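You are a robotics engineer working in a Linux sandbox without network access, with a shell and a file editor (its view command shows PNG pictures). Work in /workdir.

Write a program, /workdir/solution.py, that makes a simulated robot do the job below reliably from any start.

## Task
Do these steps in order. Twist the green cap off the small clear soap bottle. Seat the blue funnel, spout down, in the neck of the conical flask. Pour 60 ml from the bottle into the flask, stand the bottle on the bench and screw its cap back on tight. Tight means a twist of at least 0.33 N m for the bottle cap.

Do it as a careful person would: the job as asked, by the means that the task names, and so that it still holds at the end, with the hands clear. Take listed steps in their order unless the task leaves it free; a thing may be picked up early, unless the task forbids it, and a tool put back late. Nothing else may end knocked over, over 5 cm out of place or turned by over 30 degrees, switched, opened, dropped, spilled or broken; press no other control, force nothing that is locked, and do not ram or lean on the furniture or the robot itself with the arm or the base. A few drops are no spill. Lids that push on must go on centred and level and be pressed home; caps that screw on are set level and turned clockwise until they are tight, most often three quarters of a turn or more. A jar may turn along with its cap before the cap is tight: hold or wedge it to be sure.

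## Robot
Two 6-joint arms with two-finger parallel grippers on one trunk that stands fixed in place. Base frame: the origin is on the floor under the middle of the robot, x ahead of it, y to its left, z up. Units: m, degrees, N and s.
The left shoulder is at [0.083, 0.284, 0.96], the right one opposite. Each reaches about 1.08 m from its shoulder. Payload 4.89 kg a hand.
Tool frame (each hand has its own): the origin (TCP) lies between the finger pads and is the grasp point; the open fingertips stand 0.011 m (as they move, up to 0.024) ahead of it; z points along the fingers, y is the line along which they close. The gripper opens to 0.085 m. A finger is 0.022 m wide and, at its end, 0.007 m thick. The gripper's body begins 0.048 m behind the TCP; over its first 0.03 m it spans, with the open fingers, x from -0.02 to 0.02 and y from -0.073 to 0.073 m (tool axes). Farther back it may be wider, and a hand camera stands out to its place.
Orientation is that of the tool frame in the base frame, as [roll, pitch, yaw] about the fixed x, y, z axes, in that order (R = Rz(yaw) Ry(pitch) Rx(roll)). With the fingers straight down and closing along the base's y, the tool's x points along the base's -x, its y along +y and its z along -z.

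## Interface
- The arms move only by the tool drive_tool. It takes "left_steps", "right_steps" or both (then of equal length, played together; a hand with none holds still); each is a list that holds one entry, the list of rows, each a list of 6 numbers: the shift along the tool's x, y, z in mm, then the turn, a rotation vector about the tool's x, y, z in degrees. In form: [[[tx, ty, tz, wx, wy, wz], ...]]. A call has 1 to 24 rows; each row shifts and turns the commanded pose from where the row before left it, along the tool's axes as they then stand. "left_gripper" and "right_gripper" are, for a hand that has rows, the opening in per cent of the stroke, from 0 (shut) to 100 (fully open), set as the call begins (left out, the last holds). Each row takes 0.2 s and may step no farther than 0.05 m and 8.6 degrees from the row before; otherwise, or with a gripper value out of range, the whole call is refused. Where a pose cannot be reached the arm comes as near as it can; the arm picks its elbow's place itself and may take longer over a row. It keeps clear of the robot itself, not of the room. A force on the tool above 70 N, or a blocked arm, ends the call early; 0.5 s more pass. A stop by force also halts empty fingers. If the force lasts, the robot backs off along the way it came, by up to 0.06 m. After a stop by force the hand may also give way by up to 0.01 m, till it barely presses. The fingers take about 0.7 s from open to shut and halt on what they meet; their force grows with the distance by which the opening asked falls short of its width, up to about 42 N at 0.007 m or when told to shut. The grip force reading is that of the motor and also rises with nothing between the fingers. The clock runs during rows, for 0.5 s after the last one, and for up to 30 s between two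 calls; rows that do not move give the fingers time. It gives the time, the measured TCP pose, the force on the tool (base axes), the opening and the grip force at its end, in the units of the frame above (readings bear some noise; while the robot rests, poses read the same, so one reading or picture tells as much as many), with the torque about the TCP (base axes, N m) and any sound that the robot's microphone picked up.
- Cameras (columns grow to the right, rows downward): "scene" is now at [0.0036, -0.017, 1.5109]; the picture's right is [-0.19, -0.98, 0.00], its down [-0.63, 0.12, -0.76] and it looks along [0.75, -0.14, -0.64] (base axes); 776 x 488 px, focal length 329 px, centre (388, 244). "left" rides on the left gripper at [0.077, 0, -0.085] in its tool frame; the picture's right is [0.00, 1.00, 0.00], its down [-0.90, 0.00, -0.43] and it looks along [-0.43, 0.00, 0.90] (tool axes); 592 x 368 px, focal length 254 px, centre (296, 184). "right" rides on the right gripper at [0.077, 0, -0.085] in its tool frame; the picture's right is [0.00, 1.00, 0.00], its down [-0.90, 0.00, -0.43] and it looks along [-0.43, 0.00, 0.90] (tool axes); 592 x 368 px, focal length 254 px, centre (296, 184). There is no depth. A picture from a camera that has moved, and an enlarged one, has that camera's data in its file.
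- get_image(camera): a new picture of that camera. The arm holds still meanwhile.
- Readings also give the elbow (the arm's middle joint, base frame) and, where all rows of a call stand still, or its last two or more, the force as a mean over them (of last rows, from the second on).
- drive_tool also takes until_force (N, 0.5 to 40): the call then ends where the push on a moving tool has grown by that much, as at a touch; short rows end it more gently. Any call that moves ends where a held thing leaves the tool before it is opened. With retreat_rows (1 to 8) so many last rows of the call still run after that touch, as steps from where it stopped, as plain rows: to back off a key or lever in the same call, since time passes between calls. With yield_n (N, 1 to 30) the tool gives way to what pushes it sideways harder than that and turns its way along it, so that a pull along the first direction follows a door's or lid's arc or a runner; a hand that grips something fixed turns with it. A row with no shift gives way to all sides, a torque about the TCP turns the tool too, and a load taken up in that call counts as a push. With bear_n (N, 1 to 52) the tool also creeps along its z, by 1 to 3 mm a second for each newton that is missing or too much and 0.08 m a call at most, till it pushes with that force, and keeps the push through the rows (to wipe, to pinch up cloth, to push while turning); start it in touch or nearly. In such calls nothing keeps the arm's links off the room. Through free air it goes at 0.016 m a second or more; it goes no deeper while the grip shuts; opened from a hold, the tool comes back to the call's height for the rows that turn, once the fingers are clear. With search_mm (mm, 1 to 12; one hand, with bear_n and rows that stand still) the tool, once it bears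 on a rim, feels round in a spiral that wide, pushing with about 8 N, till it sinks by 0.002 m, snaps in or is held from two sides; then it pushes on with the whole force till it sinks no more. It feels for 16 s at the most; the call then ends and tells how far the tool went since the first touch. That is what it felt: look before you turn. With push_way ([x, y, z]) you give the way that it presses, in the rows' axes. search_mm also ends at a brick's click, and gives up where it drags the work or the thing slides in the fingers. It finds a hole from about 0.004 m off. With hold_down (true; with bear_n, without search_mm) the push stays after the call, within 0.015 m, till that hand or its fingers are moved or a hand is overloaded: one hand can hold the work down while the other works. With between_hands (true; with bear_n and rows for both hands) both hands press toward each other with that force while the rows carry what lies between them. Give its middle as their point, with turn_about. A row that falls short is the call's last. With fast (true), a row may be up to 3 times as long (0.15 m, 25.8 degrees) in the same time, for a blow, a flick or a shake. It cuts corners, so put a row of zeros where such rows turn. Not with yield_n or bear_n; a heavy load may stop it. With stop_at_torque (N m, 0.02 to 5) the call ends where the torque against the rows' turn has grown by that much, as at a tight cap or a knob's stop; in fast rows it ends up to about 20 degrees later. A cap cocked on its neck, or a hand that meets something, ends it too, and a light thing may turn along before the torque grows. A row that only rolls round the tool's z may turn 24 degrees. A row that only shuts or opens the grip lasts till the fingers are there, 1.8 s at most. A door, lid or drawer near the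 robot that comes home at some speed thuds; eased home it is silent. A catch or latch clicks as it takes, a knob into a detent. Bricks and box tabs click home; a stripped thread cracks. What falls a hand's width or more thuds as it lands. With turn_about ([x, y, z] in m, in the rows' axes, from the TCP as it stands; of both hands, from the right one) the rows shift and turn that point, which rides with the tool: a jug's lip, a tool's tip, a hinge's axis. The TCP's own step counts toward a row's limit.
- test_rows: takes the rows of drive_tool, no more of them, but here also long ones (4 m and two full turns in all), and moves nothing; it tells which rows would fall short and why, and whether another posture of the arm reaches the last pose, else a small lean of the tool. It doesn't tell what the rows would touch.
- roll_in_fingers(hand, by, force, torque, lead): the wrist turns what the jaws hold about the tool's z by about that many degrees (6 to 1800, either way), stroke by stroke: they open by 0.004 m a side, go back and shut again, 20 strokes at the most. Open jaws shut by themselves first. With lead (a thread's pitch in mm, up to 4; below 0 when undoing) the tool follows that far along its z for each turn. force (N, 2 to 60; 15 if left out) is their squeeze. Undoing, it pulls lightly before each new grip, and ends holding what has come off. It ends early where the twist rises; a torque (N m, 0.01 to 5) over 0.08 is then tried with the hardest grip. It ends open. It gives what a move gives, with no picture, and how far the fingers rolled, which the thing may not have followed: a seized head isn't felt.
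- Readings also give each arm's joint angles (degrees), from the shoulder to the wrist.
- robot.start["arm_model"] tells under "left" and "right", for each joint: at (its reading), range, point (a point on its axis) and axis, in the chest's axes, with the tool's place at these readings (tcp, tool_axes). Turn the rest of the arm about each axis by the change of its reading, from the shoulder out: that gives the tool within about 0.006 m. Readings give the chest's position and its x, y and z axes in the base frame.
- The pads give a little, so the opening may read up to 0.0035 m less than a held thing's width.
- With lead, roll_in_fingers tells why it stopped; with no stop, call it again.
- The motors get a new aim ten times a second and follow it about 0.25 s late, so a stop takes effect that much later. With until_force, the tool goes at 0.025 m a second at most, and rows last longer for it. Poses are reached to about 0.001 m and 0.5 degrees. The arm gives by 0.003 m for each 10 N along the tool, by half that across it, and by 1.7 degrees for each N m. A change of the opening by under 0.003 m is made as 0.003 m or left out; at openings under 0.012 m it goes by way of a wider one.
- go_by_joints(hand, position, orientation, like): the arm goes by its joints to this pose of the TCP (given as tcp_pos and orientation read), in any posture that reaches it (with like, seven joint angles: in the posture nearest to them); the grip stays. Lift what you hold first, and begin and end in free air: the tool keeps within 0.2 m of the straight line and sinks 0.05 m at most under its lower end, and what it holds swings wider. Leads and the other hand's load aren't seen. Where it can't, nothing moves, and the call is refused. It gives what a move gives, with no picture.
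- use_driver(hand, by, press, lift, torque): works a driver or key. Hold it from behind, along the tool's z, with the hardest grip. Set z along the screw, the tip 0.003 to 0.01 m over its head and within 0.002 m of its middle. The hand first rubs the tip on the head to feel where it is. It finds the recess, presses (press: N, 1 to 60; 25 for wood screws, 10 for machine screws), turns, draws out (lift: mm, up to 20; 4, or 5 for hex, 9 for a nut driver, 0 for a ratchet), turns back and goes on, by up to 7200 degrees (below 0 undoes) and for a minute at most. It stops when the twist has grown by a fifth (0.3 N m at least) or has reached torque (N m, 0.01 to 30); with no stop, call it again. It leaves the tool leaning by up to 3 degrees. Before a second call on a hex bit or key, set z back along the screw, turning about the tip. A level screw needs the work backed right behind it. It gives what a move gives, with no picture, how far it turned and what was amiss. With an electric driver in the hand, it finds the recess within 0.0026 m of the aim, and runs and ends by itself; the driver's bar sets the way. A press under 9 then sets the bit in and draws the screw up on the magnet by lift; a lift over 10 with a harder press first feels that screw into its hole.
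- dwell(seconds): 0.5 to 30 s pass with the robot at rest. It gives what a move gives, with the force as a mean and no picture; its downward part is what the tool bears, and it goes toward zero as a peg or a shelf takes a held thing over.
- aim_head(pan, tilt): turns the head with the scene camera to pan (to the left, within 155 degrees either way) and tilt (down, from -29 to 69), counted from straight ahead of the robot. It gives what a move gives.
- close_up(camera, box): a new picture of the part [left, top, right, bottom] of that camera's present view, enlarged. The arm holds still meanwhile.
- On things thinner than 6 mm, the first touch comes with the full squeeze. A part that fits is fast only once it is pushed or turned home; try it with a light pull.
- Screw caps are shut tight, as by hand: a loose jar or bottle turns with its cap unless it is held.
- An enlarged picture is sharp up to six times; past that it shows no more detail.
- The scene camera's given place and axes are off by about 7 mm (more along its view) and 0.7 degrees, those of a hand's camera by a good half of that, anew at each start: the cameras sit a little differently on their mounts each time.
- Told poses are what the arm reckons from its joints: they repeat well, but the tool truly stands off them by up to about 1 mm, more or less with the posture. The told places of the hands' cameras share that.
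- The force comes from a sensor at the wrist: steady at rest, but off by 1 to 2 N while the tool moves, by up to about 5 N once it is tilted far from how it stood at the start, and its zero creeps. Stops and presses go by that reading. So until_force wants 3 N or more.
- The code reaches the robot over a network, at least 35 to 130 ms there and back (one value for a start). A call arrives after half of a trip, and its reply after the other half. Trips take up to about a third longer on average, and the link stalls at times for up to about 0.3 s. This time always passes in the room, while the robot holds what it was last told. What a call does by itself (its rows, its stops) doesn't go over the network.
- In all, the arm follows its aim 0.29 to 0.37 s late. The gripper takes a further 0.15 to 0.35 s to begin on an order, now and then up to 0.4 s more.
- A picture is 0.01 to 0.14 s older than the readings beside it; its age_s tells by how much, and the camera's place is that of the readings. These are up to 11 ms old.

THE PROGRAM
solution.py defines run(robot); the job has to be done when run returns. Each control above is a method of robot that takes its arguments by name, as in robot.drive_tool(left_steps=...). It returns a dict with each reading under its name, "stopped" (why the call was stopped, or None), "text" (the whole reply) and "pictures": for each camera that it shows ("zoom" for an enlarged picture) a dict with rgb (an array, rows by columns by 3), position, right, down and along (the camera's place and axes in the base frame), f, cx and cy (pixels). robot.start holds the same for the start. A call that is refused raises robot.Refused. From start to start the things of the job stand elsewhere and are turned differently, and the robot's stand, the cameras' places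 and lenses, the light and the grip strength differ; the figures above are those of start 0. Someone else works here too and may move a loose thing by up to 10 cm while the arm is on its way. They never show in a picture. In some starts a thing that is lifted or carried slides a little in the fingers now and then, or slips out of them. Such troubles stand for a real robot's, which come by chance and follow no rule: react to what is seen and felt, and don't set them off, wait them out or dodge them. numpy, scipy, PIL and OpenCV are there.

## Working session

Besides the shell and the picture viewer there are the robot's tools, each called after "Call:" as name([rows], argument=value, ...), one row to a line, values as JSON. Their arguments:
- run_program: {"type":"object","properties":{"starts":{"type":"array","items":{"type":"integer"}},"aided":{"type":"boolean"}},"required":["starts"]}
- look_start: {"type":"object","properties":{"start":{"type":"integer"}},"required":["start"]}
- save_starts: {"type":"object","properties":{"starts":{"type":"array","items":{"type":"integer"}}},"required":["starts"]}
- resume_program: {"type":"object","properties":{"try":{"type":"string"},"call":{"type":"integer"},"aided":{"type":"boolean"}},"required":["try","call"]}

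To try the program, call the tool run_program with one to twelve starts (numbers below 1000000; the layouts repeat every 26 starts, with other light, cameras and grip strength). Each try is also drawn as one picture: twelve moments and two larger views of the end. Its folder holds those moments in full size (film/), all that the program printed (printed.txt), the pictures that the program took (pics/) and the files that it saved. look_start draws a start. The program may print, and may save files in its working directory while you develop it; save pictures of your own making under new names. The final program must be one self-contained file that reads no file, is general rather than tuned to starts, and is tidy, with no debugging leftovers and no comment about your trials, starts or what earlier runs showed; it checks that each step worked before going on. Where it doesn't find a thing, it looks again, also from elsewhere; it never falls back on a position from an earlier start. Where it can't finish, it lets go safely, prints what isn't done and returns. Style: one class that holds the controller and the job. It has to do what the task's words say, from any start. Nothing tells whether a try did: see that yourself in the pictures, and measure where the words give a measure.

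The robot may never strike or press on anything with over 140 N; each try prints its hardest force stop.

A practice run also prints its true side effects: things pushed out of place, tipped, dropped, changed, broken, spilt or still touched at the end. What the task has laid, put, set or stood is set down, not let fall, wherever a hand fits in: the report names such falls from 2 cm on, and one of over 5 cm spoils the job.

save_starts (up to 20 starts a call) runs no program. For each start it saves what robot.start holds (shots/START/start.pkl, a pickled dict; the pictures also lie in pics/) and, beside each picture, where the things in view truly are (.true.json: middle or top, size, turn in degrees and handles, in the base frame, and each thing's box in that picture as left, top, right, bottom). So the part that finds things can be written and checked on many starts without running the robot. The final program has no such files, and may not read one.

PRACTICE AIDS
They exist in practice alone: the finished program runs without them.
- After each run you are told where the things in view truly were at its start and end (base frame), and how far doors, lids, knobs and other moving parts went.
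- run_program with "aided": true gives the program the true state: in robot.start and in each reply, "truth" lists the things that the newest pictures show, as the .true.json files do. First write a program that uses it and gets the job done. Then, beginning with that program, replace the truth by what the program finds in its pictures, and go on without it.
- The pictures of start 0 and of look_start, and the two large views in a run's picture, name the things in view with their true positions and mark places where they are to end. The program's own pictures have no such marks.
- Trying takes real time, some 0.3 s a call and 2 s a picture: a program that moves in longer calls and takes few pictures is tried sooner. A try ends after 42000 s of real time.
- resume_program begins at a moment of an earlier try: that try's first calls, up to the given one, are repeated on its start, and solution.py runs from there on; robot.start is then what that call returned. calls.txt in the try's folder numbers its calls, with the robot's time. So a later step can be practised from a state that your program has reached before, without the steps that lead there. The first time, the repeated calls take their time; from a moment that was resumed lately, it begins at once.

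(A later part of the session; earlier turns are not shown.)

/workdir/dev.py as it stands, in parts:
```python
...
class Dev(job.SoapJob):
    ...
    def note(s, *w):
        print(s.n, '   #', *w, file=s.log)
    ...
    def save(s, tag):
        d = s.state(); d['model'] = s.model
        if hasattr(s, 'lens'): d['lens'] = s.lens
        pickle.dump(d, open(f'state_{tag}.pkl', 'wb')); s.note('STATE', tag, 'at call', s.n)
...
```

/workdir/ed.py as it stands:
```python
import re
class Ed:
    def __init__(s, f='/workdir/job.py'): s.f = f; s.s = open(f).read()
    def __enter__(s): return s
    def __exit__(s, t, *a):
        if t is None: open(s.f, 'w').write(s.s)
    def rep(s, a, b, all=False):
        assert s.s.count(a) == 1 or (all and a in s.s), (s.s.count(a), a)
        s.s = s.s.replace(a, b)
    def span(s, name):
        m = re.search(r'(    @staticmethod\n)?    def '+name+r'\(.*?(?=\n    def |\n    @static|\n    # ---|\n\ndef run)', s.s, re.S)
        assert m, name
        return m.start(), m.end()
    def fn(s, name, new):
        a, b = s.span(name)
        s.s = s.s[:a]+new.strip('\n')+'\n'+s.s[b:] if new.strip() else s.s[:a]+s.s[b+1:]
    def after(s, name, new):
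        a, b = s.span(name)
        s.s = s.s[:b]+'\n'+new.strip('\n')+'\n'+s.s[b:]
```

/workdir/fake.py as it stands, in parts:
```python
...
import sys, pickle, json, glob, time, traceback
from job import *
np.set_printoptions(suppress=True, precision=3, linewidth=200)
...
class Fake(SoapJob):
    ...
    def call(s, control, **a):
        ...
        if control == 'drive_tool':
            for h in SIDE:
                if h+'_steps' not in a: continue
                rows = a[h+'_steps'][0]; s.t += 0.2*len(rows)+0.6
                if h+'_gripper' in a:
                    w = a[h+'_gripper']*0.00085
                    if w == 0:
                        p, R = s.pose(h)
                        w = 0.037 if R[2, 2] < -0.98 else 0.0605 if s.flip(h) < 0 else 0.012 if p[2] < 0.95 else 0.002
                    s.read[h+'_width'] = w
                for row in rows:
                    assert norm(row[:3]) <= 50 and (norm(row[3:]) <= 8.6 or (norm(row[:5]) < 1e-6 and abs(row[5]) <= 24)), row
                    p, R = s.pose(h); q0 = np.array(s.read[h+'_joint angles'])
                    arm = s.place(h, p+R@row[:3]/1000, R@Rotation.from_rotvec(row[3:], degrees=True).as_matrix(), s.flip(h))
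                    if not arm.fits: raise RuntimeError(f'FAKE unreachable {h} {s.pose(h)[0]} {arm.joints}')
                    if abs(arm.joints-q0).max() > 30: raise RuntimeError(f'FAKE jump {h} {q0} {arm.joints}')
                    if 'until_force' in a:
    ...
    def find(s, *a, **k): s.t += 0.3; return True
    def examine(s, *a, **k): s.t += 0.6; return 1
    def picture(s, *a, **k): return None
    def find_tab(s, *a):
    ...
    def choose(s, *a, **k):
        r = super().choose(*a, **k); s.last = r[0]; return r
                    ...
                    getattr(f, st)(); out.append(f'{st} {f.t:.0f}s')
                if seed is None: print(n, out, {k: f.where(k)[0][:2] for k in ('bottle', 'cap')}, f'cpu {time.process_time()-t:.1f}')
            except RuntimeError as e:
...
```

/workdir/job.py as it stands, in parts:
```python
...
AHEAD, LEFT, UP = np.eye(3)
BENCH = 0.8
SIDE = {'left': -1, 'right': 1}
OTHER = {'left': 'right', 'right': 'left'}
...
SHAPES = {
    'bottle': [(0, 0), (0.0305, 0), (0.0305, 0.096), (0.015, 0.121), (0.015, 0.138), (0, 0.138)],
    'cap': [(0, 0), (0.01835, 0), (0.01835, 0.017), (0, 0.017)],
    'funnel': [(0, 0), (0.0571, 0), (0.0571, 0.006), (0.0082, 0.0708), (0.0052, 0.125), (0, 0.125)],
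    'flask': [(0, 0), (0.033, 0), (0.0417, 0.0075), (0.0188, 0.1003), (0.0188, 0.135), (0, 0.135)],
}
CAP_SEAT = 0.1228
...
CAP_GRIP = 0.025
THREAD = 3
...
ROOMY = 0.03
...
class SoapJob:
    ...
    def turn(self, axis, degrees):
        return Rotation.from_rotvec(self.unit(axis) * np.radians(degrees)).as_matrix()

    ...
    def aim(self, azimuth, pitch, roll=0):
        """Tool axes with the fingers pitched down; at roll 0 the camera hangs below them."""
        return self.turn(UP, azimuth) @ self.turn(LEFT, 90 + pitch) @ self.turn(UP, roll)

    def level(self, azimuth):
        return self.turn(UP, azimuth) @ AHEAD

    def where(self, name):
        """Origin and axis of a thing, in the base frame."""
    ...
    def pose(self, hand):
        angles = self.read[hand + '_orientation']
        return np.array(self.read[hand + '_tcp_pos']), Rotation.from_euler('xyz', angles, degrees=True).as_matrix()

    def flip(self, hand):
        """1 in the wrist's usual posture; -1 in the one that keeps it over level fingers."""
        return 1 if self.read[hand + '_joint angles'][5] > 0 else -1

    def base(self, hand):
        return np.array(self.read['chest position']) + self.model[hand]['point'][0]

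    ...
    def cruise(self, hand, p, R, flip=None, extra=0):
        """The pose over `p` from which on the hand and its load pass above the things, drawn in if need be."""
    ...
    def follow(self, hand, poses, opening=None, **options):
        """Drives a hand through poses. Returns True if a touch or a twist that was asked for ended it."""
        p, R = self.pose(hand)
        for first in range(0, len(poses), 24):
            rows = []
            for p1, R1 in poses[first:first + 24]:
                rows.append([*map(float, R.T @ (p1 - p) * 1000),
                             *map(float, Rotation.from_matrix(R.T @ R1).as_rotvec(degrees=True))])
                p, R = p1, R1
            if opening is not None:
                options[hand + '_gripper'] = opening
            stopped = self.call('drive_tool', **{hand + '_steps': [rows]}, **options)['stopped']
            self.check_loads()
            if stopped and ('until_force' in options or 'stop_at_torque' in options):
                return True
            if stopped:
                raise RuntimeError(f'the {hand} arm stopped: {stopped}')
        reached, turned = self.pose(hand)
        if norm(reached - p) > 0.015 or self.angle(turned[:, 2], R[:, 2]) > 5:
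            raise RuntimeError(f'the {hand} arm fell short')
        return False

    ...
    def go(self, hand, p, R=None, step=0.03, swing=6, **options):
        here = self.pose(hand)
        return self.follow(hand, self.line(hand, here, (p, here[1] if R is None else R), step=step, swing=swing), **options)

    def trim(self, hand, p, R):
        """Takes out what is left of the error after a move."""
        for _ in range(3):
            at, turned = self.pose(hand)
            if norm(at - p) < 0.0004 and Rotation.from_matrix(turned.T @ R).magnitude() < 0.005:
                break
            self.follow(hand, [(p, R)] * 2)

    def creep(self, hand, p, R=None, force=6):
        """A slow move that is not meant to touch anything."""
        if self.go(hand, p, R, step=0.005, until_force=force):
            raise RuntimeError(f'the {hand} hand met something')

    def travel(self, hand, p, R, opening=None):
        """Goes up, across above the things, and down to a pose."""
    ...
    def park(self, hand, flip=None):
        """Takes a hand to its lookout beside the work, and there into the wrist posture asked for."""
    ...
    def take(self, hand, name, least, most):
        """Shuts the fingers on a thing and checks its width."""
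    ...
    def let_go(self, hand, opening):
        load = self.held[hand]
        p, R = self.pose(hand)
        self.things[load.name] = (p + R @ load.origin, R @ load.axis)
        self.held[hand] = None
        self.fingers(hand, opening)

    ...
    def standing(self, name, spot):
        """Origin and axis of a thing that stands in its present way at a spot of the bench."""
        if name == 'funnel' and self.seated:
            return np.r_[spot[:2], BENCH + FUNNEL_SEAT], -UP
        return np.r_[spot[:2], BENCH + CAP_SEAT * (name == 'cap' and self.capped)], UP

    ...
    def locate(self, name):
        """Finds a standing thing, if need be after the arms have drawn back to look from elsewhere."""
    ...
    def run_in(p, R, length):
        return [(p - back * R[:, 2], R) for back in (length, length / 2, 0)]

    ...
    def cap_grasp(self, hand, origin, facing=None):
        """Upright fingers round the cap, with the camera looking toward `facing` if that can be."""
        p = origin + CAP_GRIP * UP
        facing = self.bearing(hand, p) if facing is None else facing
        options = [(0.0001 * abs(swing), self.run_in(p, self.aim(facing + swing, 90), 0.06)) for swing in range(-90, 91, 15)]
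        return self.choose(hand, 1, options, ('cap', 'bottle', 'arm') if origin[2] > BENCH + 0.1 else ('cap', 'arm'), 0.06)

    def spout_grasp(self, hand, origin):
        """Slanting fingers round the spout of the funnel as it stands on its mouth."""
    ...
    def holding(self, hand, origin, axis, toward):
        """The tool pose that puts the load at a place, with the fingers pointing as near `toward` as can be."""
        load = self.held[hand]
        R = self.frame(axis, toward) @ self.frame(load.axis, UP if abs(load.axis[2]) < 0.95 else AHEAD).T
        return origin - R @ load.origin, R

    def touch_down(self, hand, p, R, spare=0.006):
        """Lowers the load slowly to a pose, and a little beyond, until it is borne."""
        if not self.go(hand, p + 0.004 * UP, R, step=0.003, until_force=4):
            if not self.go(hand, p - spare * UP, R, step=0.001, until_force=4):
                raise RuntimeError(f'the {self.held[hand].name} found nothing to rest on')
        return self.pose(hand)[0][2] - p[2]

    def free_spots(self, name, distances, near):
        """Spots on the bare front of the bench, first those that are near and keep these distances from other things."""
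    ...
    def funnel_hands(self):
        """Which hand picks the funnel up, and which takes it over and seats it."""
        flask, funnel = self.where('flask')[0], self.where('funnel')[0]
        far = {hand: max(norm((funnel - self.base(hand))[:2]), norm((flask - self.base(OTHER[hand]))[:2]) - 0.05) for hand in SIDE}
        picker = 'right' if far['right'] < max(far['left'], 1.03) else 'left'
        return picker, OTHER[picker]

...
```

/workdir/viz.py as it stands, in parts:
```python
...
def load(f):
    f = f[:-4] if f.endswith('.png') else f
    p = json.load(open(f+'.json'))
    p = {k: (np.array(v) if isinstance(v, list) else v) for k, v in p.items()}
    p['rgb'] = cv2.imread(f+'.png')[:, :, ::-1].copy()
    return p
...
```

```bash
cd /workdir; python3 - <<'E'
from ed import Ed
with Ed() as e:
    e.fn('bottle_grasp', '''
    def bottle_grasp(self, hand, origin):
        """Level fingers round the bottle's body."""
        p = np.r_[origin[:2], BENCH + BODY_GRIP]
        options = [(0.0001 * abs(swing) + 0.15 * (0.07 - length),
                    self.run_in(p, self.aim(self.bearing(hand, p) + swing, 5, 180), length))
                   for swing in range(-72, 73, 6) for length in (0.07, 0.02)]
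        return self.choose(hand, -1, options, ('bottle', 'arm'), 0.085)
''')
    e.fn('spout_grasp', '''
    def slanting_grasp(self, hand, name, origin):
        """Slanting fingers round the top of a standing thing: the funnel's spout, the bottle's neck or the cap."""
        height, back = {'funnel': (0.103, 0.005), 'bottle': (0.135, 0.009), 'cap': (0.014, 0.011)}[name]
        p = np.r_[origin[:2], BENCH + height]
        options = []
        for pitch in (65, 55) if name == 'cap' else (45, 55, 35):
            for swing in range(-70, 71, 10):
                for roll in (0,) if name == 'funnel' else (0, 180):
                    R = self.aim(self.bearing(hand, p) + swing, pitch, roll)
                    options.append((0.0001 * abs(swing) + 0.0003 * abs(pitch - 45) + 0.00002 * roll,
                                    self.run_in(p - back * R[:, 2], R, 0.07)))
        return self.choose(hand, 1, options, (name, 'arm'), 0.06)
''')
    e.fn('reach_for', '''
    def reach_for(self, hand, name, flip, grasp_at, opening):
        """Brings the open fingers round a standing thing, and looks again at each stage in case it was moved."""
        if self.flip(hand) != flip:
            self.park(hand, flip)
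        for _ in range(5):
            planned = self.where(name)[0]
            poses = grasp_at(planned)[1]
            if poses is None:
                raise RuntimeError(f'no room for the {hand} hand at the {name}')
            for stage, (p, R) in enumerate((self.cruise(hand, *poses[0]), poses[0], poses[-1])):
                shift, here = self.where(name)[0] - planned, self.pose(hand)
                if stage == 0:
                    self.travel(hand, p, R, opening)
                elif stage == 1 and norm(p - poses[-1][0]) > 0.05:
                    self.go(hand, p + shift, R)
                elif self.go(hand, p + shift, R, step=0.005, until_force=4):
                    self.go(hand, *here)
                    self.locate(name)
                    break
                at = self.pose(hand)[0]
                if norm(self.locate(name) - planned) > 0.012 or norm(self.pose(hand)[0] - at) > 0.01:
                    break
            else:
                return self.trim(hand, p + self.where(name)[0] - planned, R)
        raise RuntimeError(f'the {hand} hand did not get to the {name}')
''')
    e.fn('work_spot', '''
    @contextmanager
    def supposing(self):
        """Lets a plan be tried on a changed world, which is put back afterwards."""
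        kept = dict(self.things), dict(self.held), self.seated
        try:
            yield
        finally:
            self.things, self.held, self.seated = kept

    def stand(self, hand, spot):
        """Stands the held thing on the bench and keeps hold of it."""
        name, here = self.held[hand].name, self.pose(hand)[1]
        facing = 0 if abs(here[2, 2]) < 0.95 else 180
        options = []
        for swing in range(-72, 73, 6):
            p, R = self.holding(hand, spot, UP, self.level(self.bearing(hand, spot) + swing + facing))
            options.append((0.0001 * abs(swing), [(p + 0.025 * UP, R), (p, R)]))
        poses = self.choose(hand, self.flip(hand), options, ('arm',), 0.085)[1]
        if poses is None:
            raise RuntimeError(f'no room to stand the {name}')
        self.travel(hand, *poses[0])
        self.examine(name, [hand, OTHER[hand]], 0.003, 2)
        self.touch_down(hand, *self.holding(hand, spot, UP, poses[0][1][:, 0 if facing else 2]), 0.015)

    def release(self, hand):
        """Lets go of a thing that stands on the bench and leaves it."""
        name = self.held[hand].name
        self.let_go(hand, 100)
        self.things[name] = self.standing(name, self.where(name)[0])
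        self.park(hand)

    def fetch(self, name, spot):
        """Brings a thing that is awkward to get at to a better spot, held by its top."""
        origin = self.where(name)[0]
        hand = max(SIDE, key=lambda h: min(self.slanting_grasp(h, name, at)[0] for at in (origin, spot)))
        self.reach_for(hand, name, 1, lambda at: self.slanting_grasp(hand, name, at), 70)
        self.take(hand, name, 0.026, 0.04)
        self.stand(hand, spot)
        self.release(hand)

    # ------------------------------------------------------------------ the bottle and its cap

    def holder_of(self, name):
        return next((hand for hand, load in self.held.items() if load and load.name == name), None)

    def work_spot(self, holder):
        """Where the bottle can stand so that both hands get at it and it is out of the way, as (merit, spot)."""
        origin = self.where('bottle')[0]
        spots = self.free_spots('bottle', {'flask': 0.19, 'funnel': 0.17, 'cap': 0.13}, origin)
        spots = spots[norm((spots - self.base(OTHER[holder]))[:, :2], axis=1) < 0.86]
        best = (-1, None)
        with self.supposing():
            self.held[holder] = None
            for spot in spots[:80]:
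                self.things['bottle'] = (spot, UP)
                merit = self.bottle_grasp(holder, spot)[0]
                if merit > best[0]:
                    merit = min(merit, self.cap_grasp(OTHER[holder], spot + CAP_SEAT * UP)[0])
                if merit > best[0] and not self.seated:
                    merit = min(merit, self.slanting_grasp(self.funnel_hands()[0], 'funnel', self.where('funnel')[0])[0] + 0.008)
                if merit > best[0]:
                    best = (merit, spot)
                if best[0] > ROOMY - 0.008:
                    break
        return best

    def holder_merit(self, hand):
        """How well a hand suits the holding of the bottle, in view of all that is still to be done."""
        origin = self.where('bottle')[0]
        merit, spot = self.work_spot(hand)
        if spot is None:
            return -2
        if self.capped:
            with self.supposing():
                self.seated = True
                self.things['funnel'] = self.standing('funnel', self.where('flask')[0])
                self.held[hand] = SimpleNamespace(name='bottle', origin=-BODY_GRIP * AHEAD, axis=AHEAD)
                merit += self.pour_way(hand)[0]
        elif not self.holder_of('cap') and self.cap_grasp(OTHER[hand], self.where('cap')[0])[1] is None:
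            merit -= 0.03
        return merit + max(self.bottle_grasp(hand, origin)[0], -0.01) - 0.05 * norm(spot - origin)

    def hold_bottle(self, hand):
        if self.bottle_grasp(hand, self.where('bottle')[0])[0] < 0.006:
            self.fetch('bottle', self.work_spot(hand)[1])
        self.reach_for(hand, 'bottle', -1, lambda at: self.bottle_grasp(hand, at), 100)
        self.take(hand, 'bottle', 0.055, 0.064)

    def steady_bottle(self):
        """Gets the bottle held upright on the bench where the other hand reaches its cap. Gives the holding hand."""
        holder = self.holder_of('bottle')
        if holder is None:
            self.locate('bottle')
            holder = max(SIDE, key=self.holder_merit)
            self.hold_bottle(holder)
        spot = self.work_spot(holder)[1]
        if spot is None:
            raise RuntimeError('no free place for the bottle')
        if norm(self.where('bottle')[0] - spot) > 0.005:
            self.stand(holder, spot)
        return holder
''')
    for n in ('stand_bottle', 'release_bottle'): e.fn(n, '')
    # drop the older definitions that follow
    import re
    a = e.s.index("    def hold_bottle(self, hand, pitches")
    b = e.s.index("    def uncap(self)")
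    e.s = e.s[:a]+e.s[b:]
    e.fn('uncap', '''
    def uncap(self):
        if self.capped:
            holder = self.steady_bottle()
            capper = OTHER[holder]
            self.reach_for(capper, 'cap', 1, lambda at: self.cap_grasp(capper, at), 70)
            for _ in range(3):
                reply = self.call('roll_in_fingers', hand=capper, by=-900, force=40, lead=-THREAD)
                if 'come off' in str(reply['stopped']):
                    break
            p, R = self.pose(capper)
            self.capped = False
            self.things['cap'] = (p - CAP_GRIP * UP, UP)
            self.take(capper, 'cap', 0.032, 0.04)
            self.creep(capper, p + 0.035 * UP, force=8)
            self.examine('cap', [capper, holder])
        capper = self.holder_of('cap')
        if capper:
            self.stand(capper, self.cap_spot(capper))
            self.release(capper)
        if self.holder_of('bottle'):
            self.release(self.holder_of('bottle'))
''')
    e.fn('lay_cap', '''
    def cap_spot(self, hand):
        """A free spot for the cap that this hand reaches from above."""
        near = self.where('bottle')[0] - 0.1 * SIDE[hand] * LEFT
        for spot in self.free_spots('cap', {'bottle': 0.16, 'flask': 0.17, 'funnel': 0.15}, near):
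            if norm((spot - self.base(hand))[:2]) < 0.83 and self.cap_grasp(hand, spot)[0] > ROOMY - 0.01:
                return spot
        raise RuntimeError('no free place for the cap')
''')
    e.rep("self.reach_for(picker, 'funnel', lambda at: self.spout_grasp(picker, at), 70)", "self.reach_for(picker, 'funnel', 1, lambda at: self.slanting_grasp(picker, 'funnel', at), 70)")
    e.rep("from types import", "from contextlib import contextmanager\nfrom types import")
    e.rep("CAP_GRIP = 0.025\n", "BODY_GRIP = 0.06\nCAP_GRIP = 0.025\n")
    e.rep('''        """Finds a standing thing, if need be after the arms have drawn back to look from elsewhere."""
        if self.find(name):''', '''        """Finds a standing thing, if need be after the arms have drawn back to look from elsewhere."""
        mark = 'cap' if name == 'bottle' and self.capped else name
        if self.find(mark):''')
    e.rep('''                self.park(hand)
        if not self.find(name):''', '''                self.park(hand)
        if not self.find(mark):''')
    e.after('seat_funnel', '''
    # ------------------------------------------------------------------ pouring

    def pour_pose(self, hand, azimuth, sense, tilt):
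        """The tool pose that tips the bottle sideways by `tilt`, its lip just over the funnel."""
        way = self.level(azimuth + 90 * sense)
        rim = self.where('funnel')[0]
        radius, height = np.array(SHAPES['bottle'][1:-1]).T
        heights = np.linspace(0, height[-1], 140)
        inset, below = np.interp(heights, height, radius) - radius[-1], height[-1] - heights
        steep = np.radians(max(tilt, 50))
        over_rim = inset * np.cos(steep) - below * np.sin(steep) > -0.064
        rise = 0.012 + (inset * np.sin(steep) + below * np.cos(steep))[over_rim].max()
        lip = rim + rise * UP - np.interp(tilt, (0, 50), (0.12, 0.018)) * way
        axis = self.turn(np.cross(UP, way), tilt) @ UP
        origin = lip - height[-1] * axis - radius[-1] * self.turn(np.cross(UP, way), tilt) @ way
        return self.holding(hand, origin, axis, self.level(azimuth))

    def pour_way(self, hand):
        """The best way to pour with this hand, as (merit, azimuth, sense)."""
        bearing = self.bearing(hand, self.where('funnel')[0])
        best = (-1, None, None)
        for swing in sorted(range(-60, 61, 10), key=abs):
            for sense in (SIDE[hand], -SIDE[hand]):
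                poses = [self.pour_pose(hand, bearing + swing, sense, tilt) for tilt in (0, 25, 50, 75, 90, 108)]
                merit = self.choose(hand, -1, [(0.0001 * abs(swing), poses)], ('funnel', 'arm'), 0.06)[0]
                if merit > best[0]:
                    best = (merit, bearing + swing, sense)
        return best
''')
E
sed -i 's/^from job import \*/import warnings; warnings.simplefilter("ignore")\nfrom job import */' fake.py
python3 - <<'E'
s=open('/workdir/fake.py').read()
s=s.replace("w = 0.037 if R[2, 2] < -0.98 else 0.0605 if s.flip(h) < 0 else 0.012 if p[2] < 0.95 else 0.002","w = 0.037 if R[2, 2] < -0.98 else 0.0605 if s.flip(h) < 0 else 0.002 if p[2] > 1 else 0.012 if norm((p-s.where('funnel')[0])[:2]) < 0.03 else 0.037")
s=s.replace("{k: f.where(k)[0][:2] for k in ('bottle', 'cap')}", "{k: f.where(k)[0][:2] for k in ('bottle', 'cap')}, f.log")
s=s.replace("    def picture(s,", "    def take(s, h, n, *a): s.log = getattr(s, 'log', '')+f' {h[0]}:{n}'; return super().take(h, n, *a)\n    def picture(s,")
open('/workdir/fake.py','w').write(s)
E
timeout 550 python3 fake.py uncap,seat_funnel "range(26)" 2>&1 | cut -c1-250
```

```text
0 ['uncap 98s', 'seat_funnel 159s'] {'bottle': array([ 0.808, -0.26 ]), 'cap': array([ 0.888, -0.4  ])}  l:bottle r:cap r:funnel l:funnel cpu 0.4
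1 ['uncap 96s', 'seat_funnel 162s'] {'bottle': array([0.785, 0.04 ]), 'cap': array([ 0.865, -0.38 ])}  l:bottle r:cap r:funnel l:funnel cpu 0.5
2 ['uncap 86s', 'seat_funnel 148s'] {'bottle': array([0.828, 0.245]), 'cap': array([0.679, 0.34 ])}  r:bottle l:cap r:funnel l:funnel cpu 0.4
3 ['uncap 97s', 'seat_funnel 160s'] {'bottle': array([ 0.834, -0.1  ]), 'cap': array([ 0.874, -0.38 ])}  l:bottle r:cap r:funnel l:funnel cpu 0.7
4 ['uncap 85s', 'seat_funnel 146s'] {'bottle': array([0.76 , 0.123]), 'cap': array([0.728, 0.28 ])}  r:bottle l:cap r:funnel l:funnel cpu 0.4
5 ['uncap 97s', 'seat_funnel 159s'] {'bottle': array([0.782, 0.04 ]), 'cap': array([ 0.782, -0.12 ])}  l:bottle r:cap r:funnel l:funnel cpu 0.4
6 ['uncap 97s', 'seat_funnel 158s'] {'bottle': array([ 0.816, -0.1  ]), 'cap': array([ 0.816, -0.26 ])}  l:bottle r:cap r:funnel l:funnel cpu 0.5
7 ['uncap 86s', 'seat_funnel 149s'] {'bottle': array([0.704, 0.261]), 'cap': array([0.856, 0.2  ])}  r:bottle l:cap r:funnel l:funnel cpu 0.5
8 ['uncap 95s', 'seat_funnel 156s'] {'bottle': array([0.757, 0.08 ]), 'cap': array([ 0.757, -0.08 ])}  l:bottle r:cap r:funnel l:funnel cpu 0.4
9 ['uncap 95s', 'seat_funnel 158s'] {'bottle': array([ 0.718, -0.06 ]), 'cap': array([ 0.718, -0.22 ])}  l:bottle r:cap r:funnel l:funnel cpu 0.4
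10 ['uncap 95s', 'seat_funnel 156s'] {'bottle': array([ 0.724, -0.14 ]), 'cap': array([ 0.864, -0.22 ])}  l:bottle r:cap r:funnel l:funnel cpu 0.5
11 ['uncap 112s', 'seat_funnel 172s'] {'bottle': array([ 0.802, -0.   ]), 'cap': array([ 0.802, -0.34 ])}  l:bottle l:bottle r:cap r:funnel l:funnel cpu 0.6
12 ['uncap 85s', 'seat_funnel 147s'] {'bottle': array([0.792, 0.211]), 'cap': array([0.739, 0.38 ])}  r:bottle l:cap r:funnel l:funnel cpu 0.4
13 ['uncap 84s', 'seat_funnel 145s'] {'bottle': array([0.698, 0.033]), 'cap': array([ 0.856, -0.24 ])}  l:bottle r:cap r:funnel l:funnel cpu 0.4
14 ['uncap 86s', 'seat_funnel 146s'] {'bottle': array([0.683, 0.301]), 'cap': array([0.845, 0.26 ])}  r:bottle l:cap r:funnel l:funnel cpu 0.5
15 ['uncap 111s', 'seat_funnel 172s'] {'bottle': array([0.773, 0.06 ]), 'cap': array([ 0.773, -0.1  ])}  l:bottle l:bottle r:cap r:funnel l:funnel cpu 0.5
16 ['uncap 96s', 'seat_funnel 161s'] {'bottle': array([0.727, 0.12 ]), 'cap': array([ 0.727, -0.04 ])}  l:bottle r:cap r:funnel l:funnel cpu 0.5
17 ['uncap 112s', 'seat_funnel 173s'] {'bottle': array([0.714, 0.34 ]), 'cap': array([0.874, 0.32 ])}  l:bottle r:bottle l:cap r:funnel l:funnel cpu 1.0
18 ['uncap 97s', 'seat_funnel 160s'] {'bottle': array([0.745, 0.22 ]), 'cap': array([0.745, 0.38 ])}  r:bottle l:cap r:funnel l:funnel cpu 0.6
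19 ['uncap 94s', 'seat_funnel 157s'] {'bottle': array([0.718, 0.12 ]), 'cap': array([ 0.718, -0.18 ])}  l:bottle r:cap r:funnel l:funnel cpu 0.5
20 ['uncap 95s', 'seat_funnel 157s'] {'bottle': array([0.74, 0.1 ]), 'cap': array([ 0.74, -0.06])}  l:bottle r:cap r:funnel l:funnel cpu 0.4
21 ['uncap 85s', 'seat_funnel 151s'] {'bottle': array([0.743, 0.141]), 'cap': array([0.721, 0.3  ])}  r:bottle l:cap r:funnel l:funnel cpu 0.5
22 ['uncap 97s', 'seat_funnel 159s'] {'bottle': array([0.79, 0.02]), 'cap': array([ 0.79, -0.14])}  l:bottle r:cap r:funnel l:funnel cpu 0.4
23 ['uncap 96s', 'seat_funnel 159s'] {'bottle': array([0.634, 0.22 ]), 'cap': array([ 0.634, -0.12 ])}  l:bottle r:cap r:funnel l:funnel cpu 0.5
24 ['uncap 95s', 'seat_funnel 157s'] {'bottle': array([0.742, 0.1  ]), 'cap': array([ 0.742, -0.06 ])}  l:bottle r:cap r:funnel l:funnel cpu 0.4
25 ['uncap 96s', 'seat_funnel 157s'] {'bottle': array([0.73, 0.  ]), 'cap': array([ 0.73, -0.16])}  l:bottle r:cap r:funnel l:funnel cpu 0.5
bad 0
```

```bash
cd /workdir; cat > solution.py <<'E'
import sys; sys.path.insert(0, '/workdir')
from dev import *
def run(robot):
    d = Dev(robot)
    try:
        for step in ('survey', 'uncap', 'seat_funnel'):
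            getattr(d, step)(); d.save(step)
    except Exception as e:
        print('FAILED', step, repr(e)); d.note(traceback.format_exc()); d.save('failed')
E
```

```text
(no output)
```

Call:
run_program(starts=[13,20,4], aided=true)

```text
start 13: the program ran to its end; ended at 121 s after 63 calls; force stops 0; side effects: funnel is still touched; picture: runs/009_start13/film.png
truly, at the start (base frame, m): soap bottle middle [0.698, 0.033, 0.869], turned 173.0 degrees; funnel middle [0.723, -0.173, 0.862], turned 97.0 degrees; conical flask middle [0.99, 0.011, 0.867], turned -180.0 degrees; bottle cap middle [0.698, 0.033, 0.932], turned 173.0 degrees
truly, at the end (base frame, m): soap bottle middle [0.698, 0.032, 0.869], turned 173.0 degrees; funnel middle [0.723, -0.173, 0.863], turned 97.0 degrees; conical flask middle [0.99, 0.011, 0.867], turned -180.0 degrees; bottle cap middle [0.865, -0.239, 0.809], turned -39.0 degrees; heat press tester power switch middle [0.895, 0.51, 0.97], turned to -7.0 degrees (shut -7.0, open 7.0)
truly, parts that move: heat press tester power switch turns from -7 (shut) to 7 (open) degrees: -7 at the start, -7 to -7 on the way, -7 at the end
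FAILED seat_funnel RuntimeError('the right fingers shut to 0.0172 m, not on the funnel')

start 20: the program ran to its end; ended at 96 s after 50 calls; force stops 0; side effects: soap bottle/cap tipped; soap bottle is still touched; picture: runs/009_start20/film.png
truly, at the start (base frame, m): soap bottle middle [0.898, 0.269, 0.869], turned 99.0 degrees; funnel middle [0.963, -0.358, 0.862], turned -119.0 degrees; conical flask middle [0.953, 0.142, 0.867], turned 96.0 degrees; heat press tester power switch middle [0.895, 0.51, 0.97], turned to -7.0 degrees (shut -7.0, open 7.0); bottle cap middle [0.898, 0.269, 0.932], turned 99.0 degrees
truly, at the end (base frame, m): soap bottle middle [0.737, 0.1, 0.869], turned 72.0 degrees; funnel middle [0.963, -0.358, 0.862], turned -119.0 degrees; conical flask middle [0.953, 0.142, 0.867], turned 96.0 degrees; bottle cap middle [0.727, -0.062, 0.809], turned -78.0 degrees
truly, parts that move: heat press tester power switch turns from -7 (shut) to 7 (open) degrees: -7 at the start, -7 to -7 on the way, -7 at the end; heat press tester start button slides from 0 (shut) to 4 (open) mm: -0 at the start, -0 to -0 on the way, -0 at the end; heat press tester heat dial turns from 0 (shut) to 160 (open) degrees: 0 at the start, 0 to 0 on the way, 0 at the end; heat press tester hot plate lid turns from 0 (shut) to 100 (open) degrees: -0 at the start, -0 to -0 on the way, -0 at the end; heat press tester hot plate slides from 0 (shut) to 8 (open) mm: -0 at the start, -0 to -0 on the way, -0 at the end
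FAILED uncap RuntimeError('the cap slipped out of the right hand')

start 4: the program ran to its end; ended at 126 s after 67 calls; force stops 0; side effects: funnel is still touched; picture: runs/009_start4/film.png
truly, at the start (base frame, m): soap bottle middle [0.76, 0.123, 0.869], turned -160.0 degrees; funnel middle [0.742, -0.268, 0.862], turned -19.0 degrees; conical flask middle [1.0, 0.042, 0.867], turned 110.0 degrees; bottle cap middle [0.76, 0.123, 0.932], turned -160.0 degrees
truly, at the end (base frame, m): soap bottle middle [0.743, 0.099, 0.869], turned -164.0 degrees; funnel middle [0.742, -0.268, 0.863], turned -18.0 degrees; conical flask middle [1.0, 0.042, 0.867], turned 110.0 degrees; bottle cap middle [0.782, -0.06, 0.809], turned 9.0 degrees; specimen board middle [0.93, -0.57, 0.801], turned 86.0 degrees; heat press tester power switch middle [0.895, 0.51, 0.97], turned to -7.0 degrees (shut -7.0, open 7.0); specimen board middle [1.02, -0.59, 0.801], turned 94.0 degrees
truly, parts that move: heat press tester power switch turns from -7 (shut) to 7 (open) degrees: -7 at the start, -7 to -7 on the way, -7 at the end; heat press tester start button slides from 0 (shut) to 4 (open) mm: -0 at the start, -0 to -0 on the way, -0 at the end
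FAILED seat_funnel RuntimeError('the right fingers shut to 0.0175 m, not on the funnel')
```

```bash
cd /workdir; cat > lg.py <<'E'
import sys,re
# usage: lg.py run first last
run=sys.argv[1]; a=int(sys.argv[2]) if len(sys.argv)>2 else 0; b=int(sys.argv[3]) if len(sys.argv)>3 else 9999
last=''
for l in open(f'/workdir/runs/{run}/log.txt'):
    m=re.match(r'(\d+) ',l)
    if m: n=int(m[1])
    if not a<=n<=b: continue
    l=l.rstrip()
    if ' TRUTH ' in l:
        l,t=l.split(' TRUTH ')
        parts=t.split('; '); new=[p for p in parts if p not in last]; last=last+t if len(last)<600 else t
        if new: l+=' T: '+'; '.join(new)
    l=l.replace("'",'').replace('drive_tool ','').replace('_steps','').replace('_gripper','_g').replace(', ',',').replace('close_up {camera: ','cu ').replace('until_force','uf').replace('_zoom.png','')
    l=re.sub(r',box: \[.*?\]\}','',l)
    print(l[:330])
E
python3 lg.py 009_start20 18
```

```text
18 get_image {camera: scene} -> 020_scene.png T: bottle [0.898,0.269,0.869] y99.0 t0; funnel [0.963,-0.358,0.862] y-119.0 t0; flask [0.953,0.142,0.867] y96.0 t0; cap [0.898,0.269,0.932] y99.0 t0
18    # STATE survey at call 18
19 cu left -> 021
19    # confirm left cap [0.8987 0.2651 0.9228] 1.0
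20 go_by_joints {hand: left} t=16.6 p=[0.5502,0.3603,1.1999] F=[1.9,-1.0,-4.3] T=[-0.01,-0.48,-0.1] w=0.0852/0.0 q=[107.9,-22.1,-38.6,-19.6]
21 {left: 11,left_g: 100} t=19.5 p=[0.8283,0.2631,1.0021] F=[3.3,0.6,-3.5] T=[0.15,-0.41,-0.15] w=0.0852/0.0 q=[91.9,26.7,-94.9,0.6]
22 cu left -> 025
22    # confirm left cap [0.8989 0.2691 0.9228] 1.0
23 {left: 5} t=21.3 p=[0.8291,0.2682,0.8654] F=[3.4,0.5,-3.8] T=[0.15,-0.44,-0.13] w=0.0852/0.1 q=[96.5,43.0,-94.4,0.5]
24 cu left -> 027
24    # confirm left cap [0.9001 0.2677 0.9228] 0.78
25 {left: 15,uf: 4} t=25.0 p=[0.8996,0.2662,0.8609] F=[3.0,0.9,-3.4] T=[0.13,-0.38,-0.2] w=0.0852/0.1 q=[82.5,36.1,-94.3,0.0]
26 cu left -> 030
26    # confirm left cap [0.8998 0.2674 0.9228] 0.63
27 {left: 2} t=26.2 p=[0.8997,0.2673,0.8608] F=[3.1,0.5,-4.0] T=[0.16,-0.49,-0.14] w=0.0852/0.2 q=[82.7,36.2,-93.4,0.4]
28 {left: 2} t=27.3 p=[0.8997,0.2683,0.86] F=[3.2,0.4,-3.6] T=[0.15,-0.41,-0.12] w=0.0852/0.1 q=[82.6,36.3,-94.0,0.5]
29 {left: 2} t=28.4 p=[0.9006,0.2672,0.86] F=[3.0,0.8,-3.5] T=[0.16,-0.39,-0.17] w=0.0852/0.0 q=[82.4,36.1,-94.2,0.5]
30 {left: 2,left_g: 0} t=30.5 p=[0.9006,0.2671,0.8602] F=[4.1,0.7,-0.4] T=[0.21,-0.36,-0.15] w=0.0608/40.4 q=[82.5,36.5,-94.1,0.4]
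31 {left: 19} t=35.0 p=[0.7365,0.0995,0.8841] F=[1.8,-0.9,-6.1] T=[-0.06,-0.49,-0.14] w=0.0608/40.5 q=[104.6,45.1,-74.6,-1.4]
32 cu left -> 037 T: bottle [0.735,0.101,0.893] y72.0 t0; cap [0.735,0.101,0.956] y72.0 t0
33 cu right -> 038
33    # examine bottle [-0.0018  0.0001  0.0013] 0.87 [0.58 0.37]
34 {left: 8,uf: 4} t=37.4 p=[0.7398,0.0992,0.8633] F=[1.9,-1.3,-6.4] T=[-0.06,-0.51,-0.12] w=0.0608/40.6 q=[104.6,48.5,-74.9,-0.5]
35 {left: 20,uf: 4} t=39.3 p=[0.7394,0.0993,0.8603] F=[2.2,-1.0,-4.5] T=[-0.03,-0.56,-0.14] w=0.0608/40.3 q=[104.6,48.7,-74.9,-0.7] >> ["stopped in row 7 (left hand): the force on the tool changed by as much as was asked; the commanded pose now lies on the rows line,as far along as the tool got"]
36 {right: 16,right_g: 70} t=43.6 p=[0.7377,0.1002,1.0092] F=[-0.7,-0.2,-0.8] T=[0.04,-0.1,0.0] w=0.0592/0.0 q=[24.2,81.2,90.2,-9.0]
37 cu left -> 044 T: bottle [0.737,0.101,0.869] y72.0 t1; cap [0.737,0.102,0.932] y72.0 t1
37    # confirm left cap [0.7389 0.0994 0.9228] 0.93
38 {right: 1} t=44.6 p=[0.7389,0.0992,1.0087] F=[0.3,-0.4,-0.4] T=[0.06,0.04,0.0] w=0.0592/0.0 q=[25.4,82.1,89.7,-9.2]
39 cu left -> 046
39    # confirm left cap [0.739  0.0992 0.9228] 0.89
40 {right: 13,uf: 4} t=47.9 p=[0.7384,0.0994,0.9469] F=[0.2,0.0,-0.1] T=[0.01,0.04,0.01] w=0.0592/0.2 q=[35.3,91.3,90.1,-9.0]
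41 cu left -> 048
41    # confirm left cap [0.739  0.0984 0.9228] 0.63
42 {right: 2} t=49.1 p=[0.7393,0.0984,0.9481] F=[0.5,-0.5,-0.2] T=[0.07,0.09,0.01] w=0.0592/0.1 q=[35.1,91.1,90.1,-9.1]
43 {right: 2} t=50.2 p=[0.7393,0.0984,0.9481] F=[0.4,-0.4,-0.2] T=[0.05,0.08,0.01] w=0.0592/0.1 q=[35.1,91.1,90.1,-9.1]
44 {right: 2} t=51.4 p=[0.7386,0.0979,0.9471] F=[0.7,-0.4,-0.6] T=[0.06,0.11,0.01] w=0.0592/0.1 q=[36.2,91.9,89.7,-9.3]
45 roll_in_fingers {hand: right,by: -900,force: 40,lead: -3} t=84.8 p=[0.7376,0.1008,0.9566] F=[0.7,-0.7,-0.5] T=[0.1,0.11,-0.02] w=0.038/40.4 q=[32.9,89.0,90.7,-155.8] >> [fingers rolled: -321.0,strokes: 4,stopped: it has come off its thread and is still held]
46 {right: 2,right_g: 0} t=86.1 p=[0.7376,0.1008,0.9566] F=[0.6,-0.4,-0.8] T=[0.06,0.1,-0.01] w=0.038/40.6 q=[32.9,89.0,90.7,-155.8]
47 {right: 8,uf: 8} t=88.3 p=[0.7375,0.1004,0.9911] F=[0.5,-0.3,-1.3] T=[0.03,0.07,-0.03] w=0.038/40.7 q=[26.7,83.3,90.7,-155.8]
48 cu right -> 057 T: bottle [0.737,0.1,0.869] y72.0 t0; cap [0.737,0.101,0.975] y42.0 t1
48    # examine cap [0.0016 0.0001 0.0014] 2.79 [0.99]
49 {right: 24} t=93.9 p=[0.7202,-0.047,0.9988] F=[0.7,0.0,-1.0] T=[0.0,0.13,0.0] w=0.038/40.9 q=[57.6,94.1,90.4,-22.0]
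50 {right: 7} t=95.7 p=[0.7188,-0.0591,0.8933] F=[-0.4,-0.2,-0.1] T=[0.03,-0.05,0.01] w=0.0108/1.7 q=[68.6,107.7,89.9,-10.5] >> [heard: thud,stopped in row 6 (right hand): the held thing left the tool; the commanded pose is now the measured one]
50    # Traceback (most recent call last):
  File "solution.py",line 7,in run
    getattr(d,step)(); d.save(step)
    ~~~~~~~~~~~~~~~~^^
  File "/workdir/job.py",line 934,in uncap
    self.stand(capper,self.cap_spot(capper))
    ~~~~~~~~~~^^^^^^^^^^^^^^^^^^^^^^^^^^^^^^^
  File "/workdir/job.py",line 835,in stand
    self.travel(hand,*poses[0])
    ~~~~~~~~~~~^^^^^^^^^^^^^^^^^
  File "/workdir/job.py",line 341,in travel
    self.follow(hand,best,opening)
    ~~~~~~~~~~~^^^^^^^^^^^^^^^^^^^^^
  File "/workdir/job.py",line 290,in follow
    self.check_loads()
    ~~~~~~~~~~~~~~~~^^
  File "/workdir/job.py",line 305,in check_loads
    raise RuntimeError(fthe {load.name} slipped out of the {hand} hand)
RuntimeError: the cap slipped out of the right hand

50    # STATE failed at call 50
```

View /workdir/runs/009_start20/film.png

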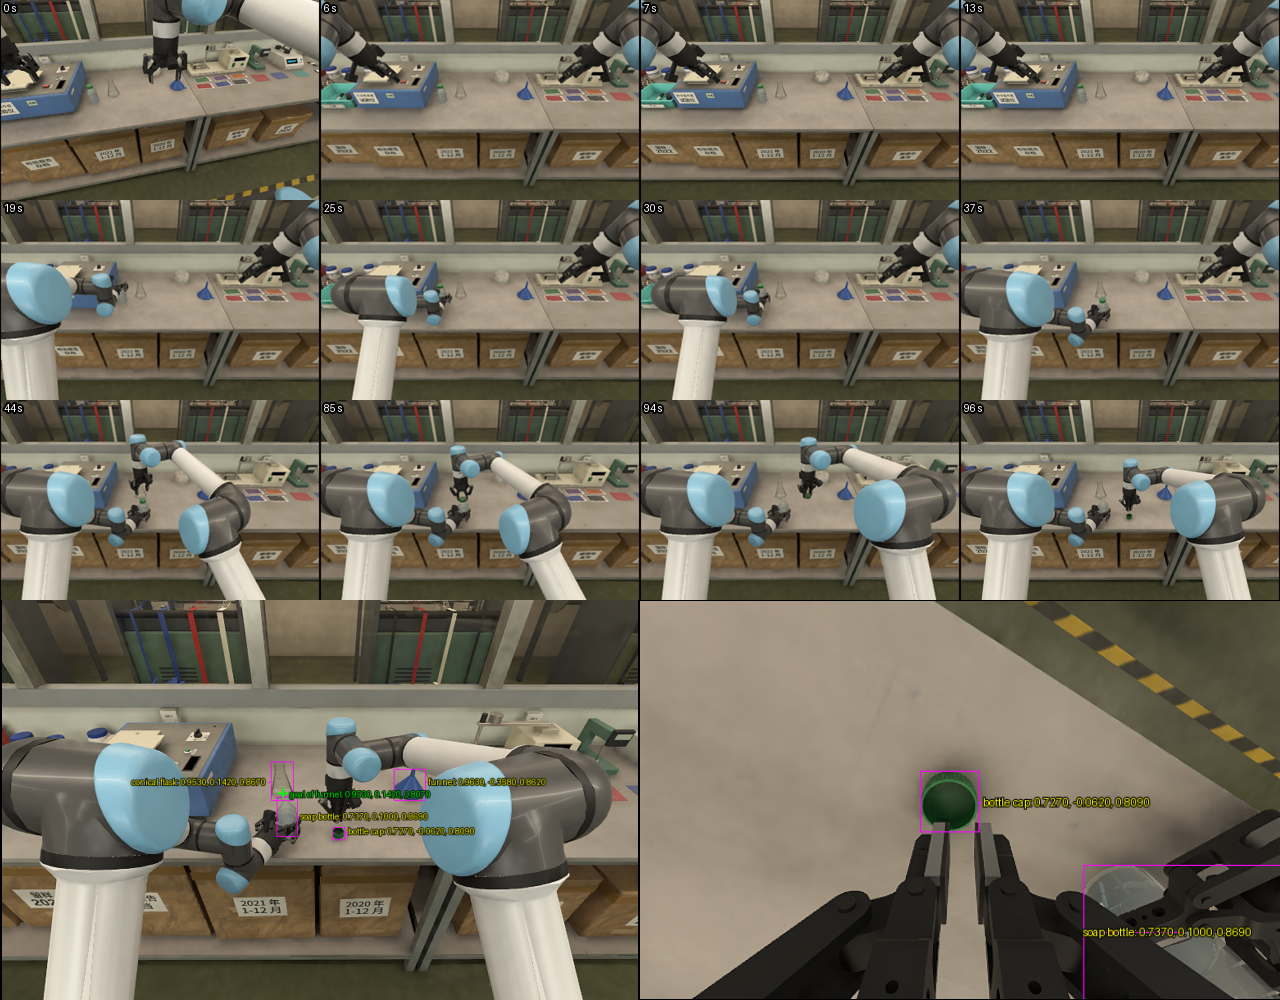

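```bash
cd /workdir; python3 lg.py 009_start13 44 | cut -c1-210 | grep -v "^ "; python3 lg.py 009_start4 18 40 | cut -c1-170
```

```text
44 cu right -> 052 T: bottle [0.698,0.032,0.869] y173.0 t0; funnel [0.723,-0.173,0.862] y97.0 t0; flask [0.99,0.011,0.867] y-180.0 t0; cap [0.865,-0.24,0.833] y-38.0 t5
45 cu left -> 053
45    # examine cap [-0.0007 -0.0003 -0.0006] 4.21 [0.94 0.59]
46 {right: 7,uf: 4} t=88.8 p=[0.8671,-0.2392,0.8288] F=[-0.3,0.2,0.2] T=[-0.03,-0.05,0.01] w=0.0367/43.2 q=[57.6,113.2,89.2,-9.4]
47 {right: 19,uf: 4} t=90.9 p=[0.8672,-0.2391,0.8252] F=[-0.8,-0.3,1.8] T=[0.02,-0.12,0.01] w=0.0367/43.6 q=[57.7,113.6,89.2,-9.4] >> ["stopped in row 7 (right hand): the force on the tool changed by as much as
48 {right: 2,right_g: 100} t=93.0 p=[0.8672,-0.2391,0.8251] F=[-0.6,-0.3,1.1] T=[0.03,-0.08,0.02] w=0.0851/0.0 q=[57.7,113.6,89.2,-9.4]
49 {right: 16} t=97.0 p=[0.5505,-0.3579,1.2012] F=[-1.1,-0.5,-0.3] T=[0.07,-0.14,0.02] w=0.0851/0.1 q=[101.7,104.5,72.0,-45.0]
50 {left: 2,left_g: 100} t=98.5 p=[0.6993,0.0317,0.86] F=[1.0,1.5,-0.8] T=[0.0,-0.09,-0.3] w=0.0851/0.1 q=[105.0,48.1,-74.8,-1.3]
51 {left: 16} t=102.4 p=[0.55,0.3596,1.2001] F=[1.2,1.3,-0.6] T=[0.0,-0.06,-0.28] w=0.0851/0.1 q=[107.9,-22.2,-38.8,-19.4]
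51    # STATE uncap at call 51
52 go_by_joints {hand: left} t=105.8 p=[0.5501,0.3603,1.1999] F=[0.4,0.3,-0.6] T=[-0.05,0.0,-0.06] w=0.0851/0.2 q=[102.0,104.4,71.5,-45.6]
53 cu right -> 064
53    # confirm right funnel [ 0.7228 -0.1817  0.8   ] 0.93
54 {right: 10,right_g: 70} t=110.0 p=[0.6739,-0.2002,0.9842] F=[-2.3,-1.7,-0.3] T=[0.17,-0.25,0.13] w=0.0592/0.0 q=[119.9,179.5,78.5,-11.5]
55 cu right -> 067 T: cap [0.865,-0.239,0.809] y-39.0 t0
55    # confirm right funnel [ 0.7236 -0.1828  0.8   ] 0.76
56 {right: 1} t=111.1 p=[0.6736,-0.2012,0.9551] F=[-2.3,-1.5,0.6] T=[0.12,-0.16,0.12] w=0.0592/0.1 q=[121.5,185.1,78.5,-11.6]
57 cu right -> 069
57    # confirm right funnel [ 0.7238 -0.1827  0.8   ] 0.82
58 {right: 14,uf: 4} t=114.8 p=[0.721,-0.1841,0.907] F=[-3.2,-1.8,0.3] T=[0.14,-0.27,0.13] w=0.0592/0.1 q=[114.3,188.6,80.1,-10.6]
59 cu right -> 071
59    # confirm right funnel [ 0.7238 -0.1831  0.8   ] 0.72
60 {right: 2} t=116.9 p=[0.7203,-0.1845,0.9056] F=[-3.0,-2.0,0.1] T=[0.19,-0.29,0.13] w=0.0592/0.1 q=[114.3,188.1,79.1,-10.9]
61 {right: 2} t=118.1 p=[0.7202,-0.1833,0.9064] F=[-2.5,-1.3,-0.1] T=[0.12,-0.25,0.09] w=0.0592/0.1 q=[114.4,188.9,79.7,-10.3]
62 {right: 2} t=119.2 p=[0.72,-0.1844,0.9063] F=[-2.7,-1.3,0.3] T=[0.1,-0.24,0.08] w=0.0592/0.1 q=[114.5,188.9,79.6,-10.4]
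63 {right: 2,right_g: 0} t=121.3 p=[0.72,-0.1844,0.9063] F=[-2.8,-1.0,0.6] T=[0.09,-0.22,0.06] w=0.0172/43.6 q=[114.5,189.0,79.6,-10.4]
63    # Traceback (most recent call last):
RuntimeError: the right fingers shut to 0.0172 m,not on the funnel

63    # STATE failed at call 63
18 get_image {camera: scene} -> 020_scene.png T: bottle [0.76,0.123,0.869] y-160.0 t0; funnel [0.742,-0.268,0.862] y-19.0 t0; flask [1.0,0.042,0.867] y110.0 t0; cap [0.76
18    # STATE survey at call 18
19 cu left -> 021
19    # confirm left cap [0.7604 0.1229 0.9228] 1.0
20 go_by_joints {hand: left} t=16.7 p=[0.5504,0.3597,1.1994] F=[-1.6,0.0,1.0] T=[0.18,0.03,0.06] w=0.0851/0.1 q=[108.0,-22.0,-38.5,-19.5]
21 {left: 11,left_g: 100} t=19.6 p=[0.696,0.1505,1.0036] F=[-1.8,-0.1,1.2] T=[0.2,0.11,0.06] w=0.0851/0.1 q=[110.2,32.6,-73.3,-1.6]
22 cu left -> 025
22    # confirm left cap [0.7604 0.123  0.9228] 1.0
23 {left: 5} t=21.5 p=[0.6959,0.1509,0.8656] F=[-1.8,0.0,1.3] T=[0.2,0.12,0.06] w=0.0851/0.0 q=[115.1,52.2,-72.5,-1.7]
24 cu left -> 027
24    # confirm left cap [0.7596 0.123  0.9228] 1.0
25 {left: 14,uf: 4} t=25.1 p=[0.7601,0.1228,0.8595] F=[-1.8,0.1,1.5] T=[0.21,0.14,0.04] w=0.0851/0.0 q=[102.5,46.4,-75.0,-1.5]
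26 cu left -> 030
26    # confirm left cap [0.7598 0.1226 0.9228] 1.0
27 {left: 2} t=26.3 p=[0.7601,0.1227,0.8605] F=[-1.8,0.0,1.1] T=[0.21,0.09,0.06] w=0.0851/0.0 q=[102.8,47.4,-75.7,-1.0]
28 {left: 2} t=27.4 p=[0.76,0.1227,0.8597] F=[-2.3,0.0,1.4] T=[0.23,0.14,0.07] w=0.0851/0.1 q=[102.5,46.4,-75.0,-1.5]
29 {left: 2,left_g: 0} t=29.8 p=[0.7599,0.1226,0.8598] F=[-2.5,0.1,1.3] T=[0.19,0.12,0.09] w=0.0598/44.5 q=[102.6,46.4,-75.0,-1.5]
30 {left: 12} t=33.0 p=[0.7425,0.0995,0.884] F=[-1.6,0.6,0.1] T=[0.25,0.21,-0.01] w=0.0598/44.6 q=[103.5,44.2,-75.0,-1.4]
31 cu left -> 036 T: bottle [0.742,0.1,0.893] y-162.0 t0; cap [0.742,0.1,0.956] y-162.0 t0
32 cu right -> 037 T: bottle [0.742,0.099,0.893] y-162.0 t0
32    # examine bottle [-0.0009  0.0013  0.0023] 1.13 [0.54 0.6 ]
33 {left: 8,uf: 4} t=35.6 p=[0.7429,0.0987,0.8618] F=[-1.3,-0.1,0.0] T=[0.24,0.19,0.05] w=0.0598/44.2 q=[103.3,45.5,-75.2,-2.3]
34 {left: 20,uf: 4} t=37.3 p=[0.7431,0.0988,0.86] F=[-2.1,0.0,2.3] T=[0.19,0.17,0.06] w=0.0598/44.3 q=[103.3,45.7,-75.2,-2.2] >> ["stopped in row 6 (left hand): the force
35 {right: 16,right_g: 70} t=41.6 p=[0.7427,0.1001,1.0099] F=[0.2,0.3,0.0] T=[-0.04,0.04,0.0] w=0.0592/0.1 q=[22.1,80.4,90.1,-8.9]
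36 cu left -> 042 T: bottle [0.743,0.099,0.869] y-162.0 t1; cap [0.744,0.098,0.933] y-162.0 t1
36    # confirm left cap [0.7446 0.0966 0.9228] 0.9
37 {right: 1} t=42.6 p=[0.7444,0.097,1.0079] F=[-0.1,0.2,0.3] T=[-0.02,0.02,0.0] w=0.0592/0.1 q=[21.7,79.9,89.8,-9.3]
38 cu left -> 044
38    # confirm left cap [0.7446 0.0966 0.9228] 0.9
39 {right: 13,uf: 4} t=46.1 p=[0.7443,0.0967,0.9481] F=[0.1,0.2,0.5] T=[-0.03,0.02,0.01] w=0.0592/0.1 q=[34.1,90.8,90.1,-9.2]
40 cu left -> 046
40    # confirm left cap [0.7446 0.0965 0.9228] 0.66
```

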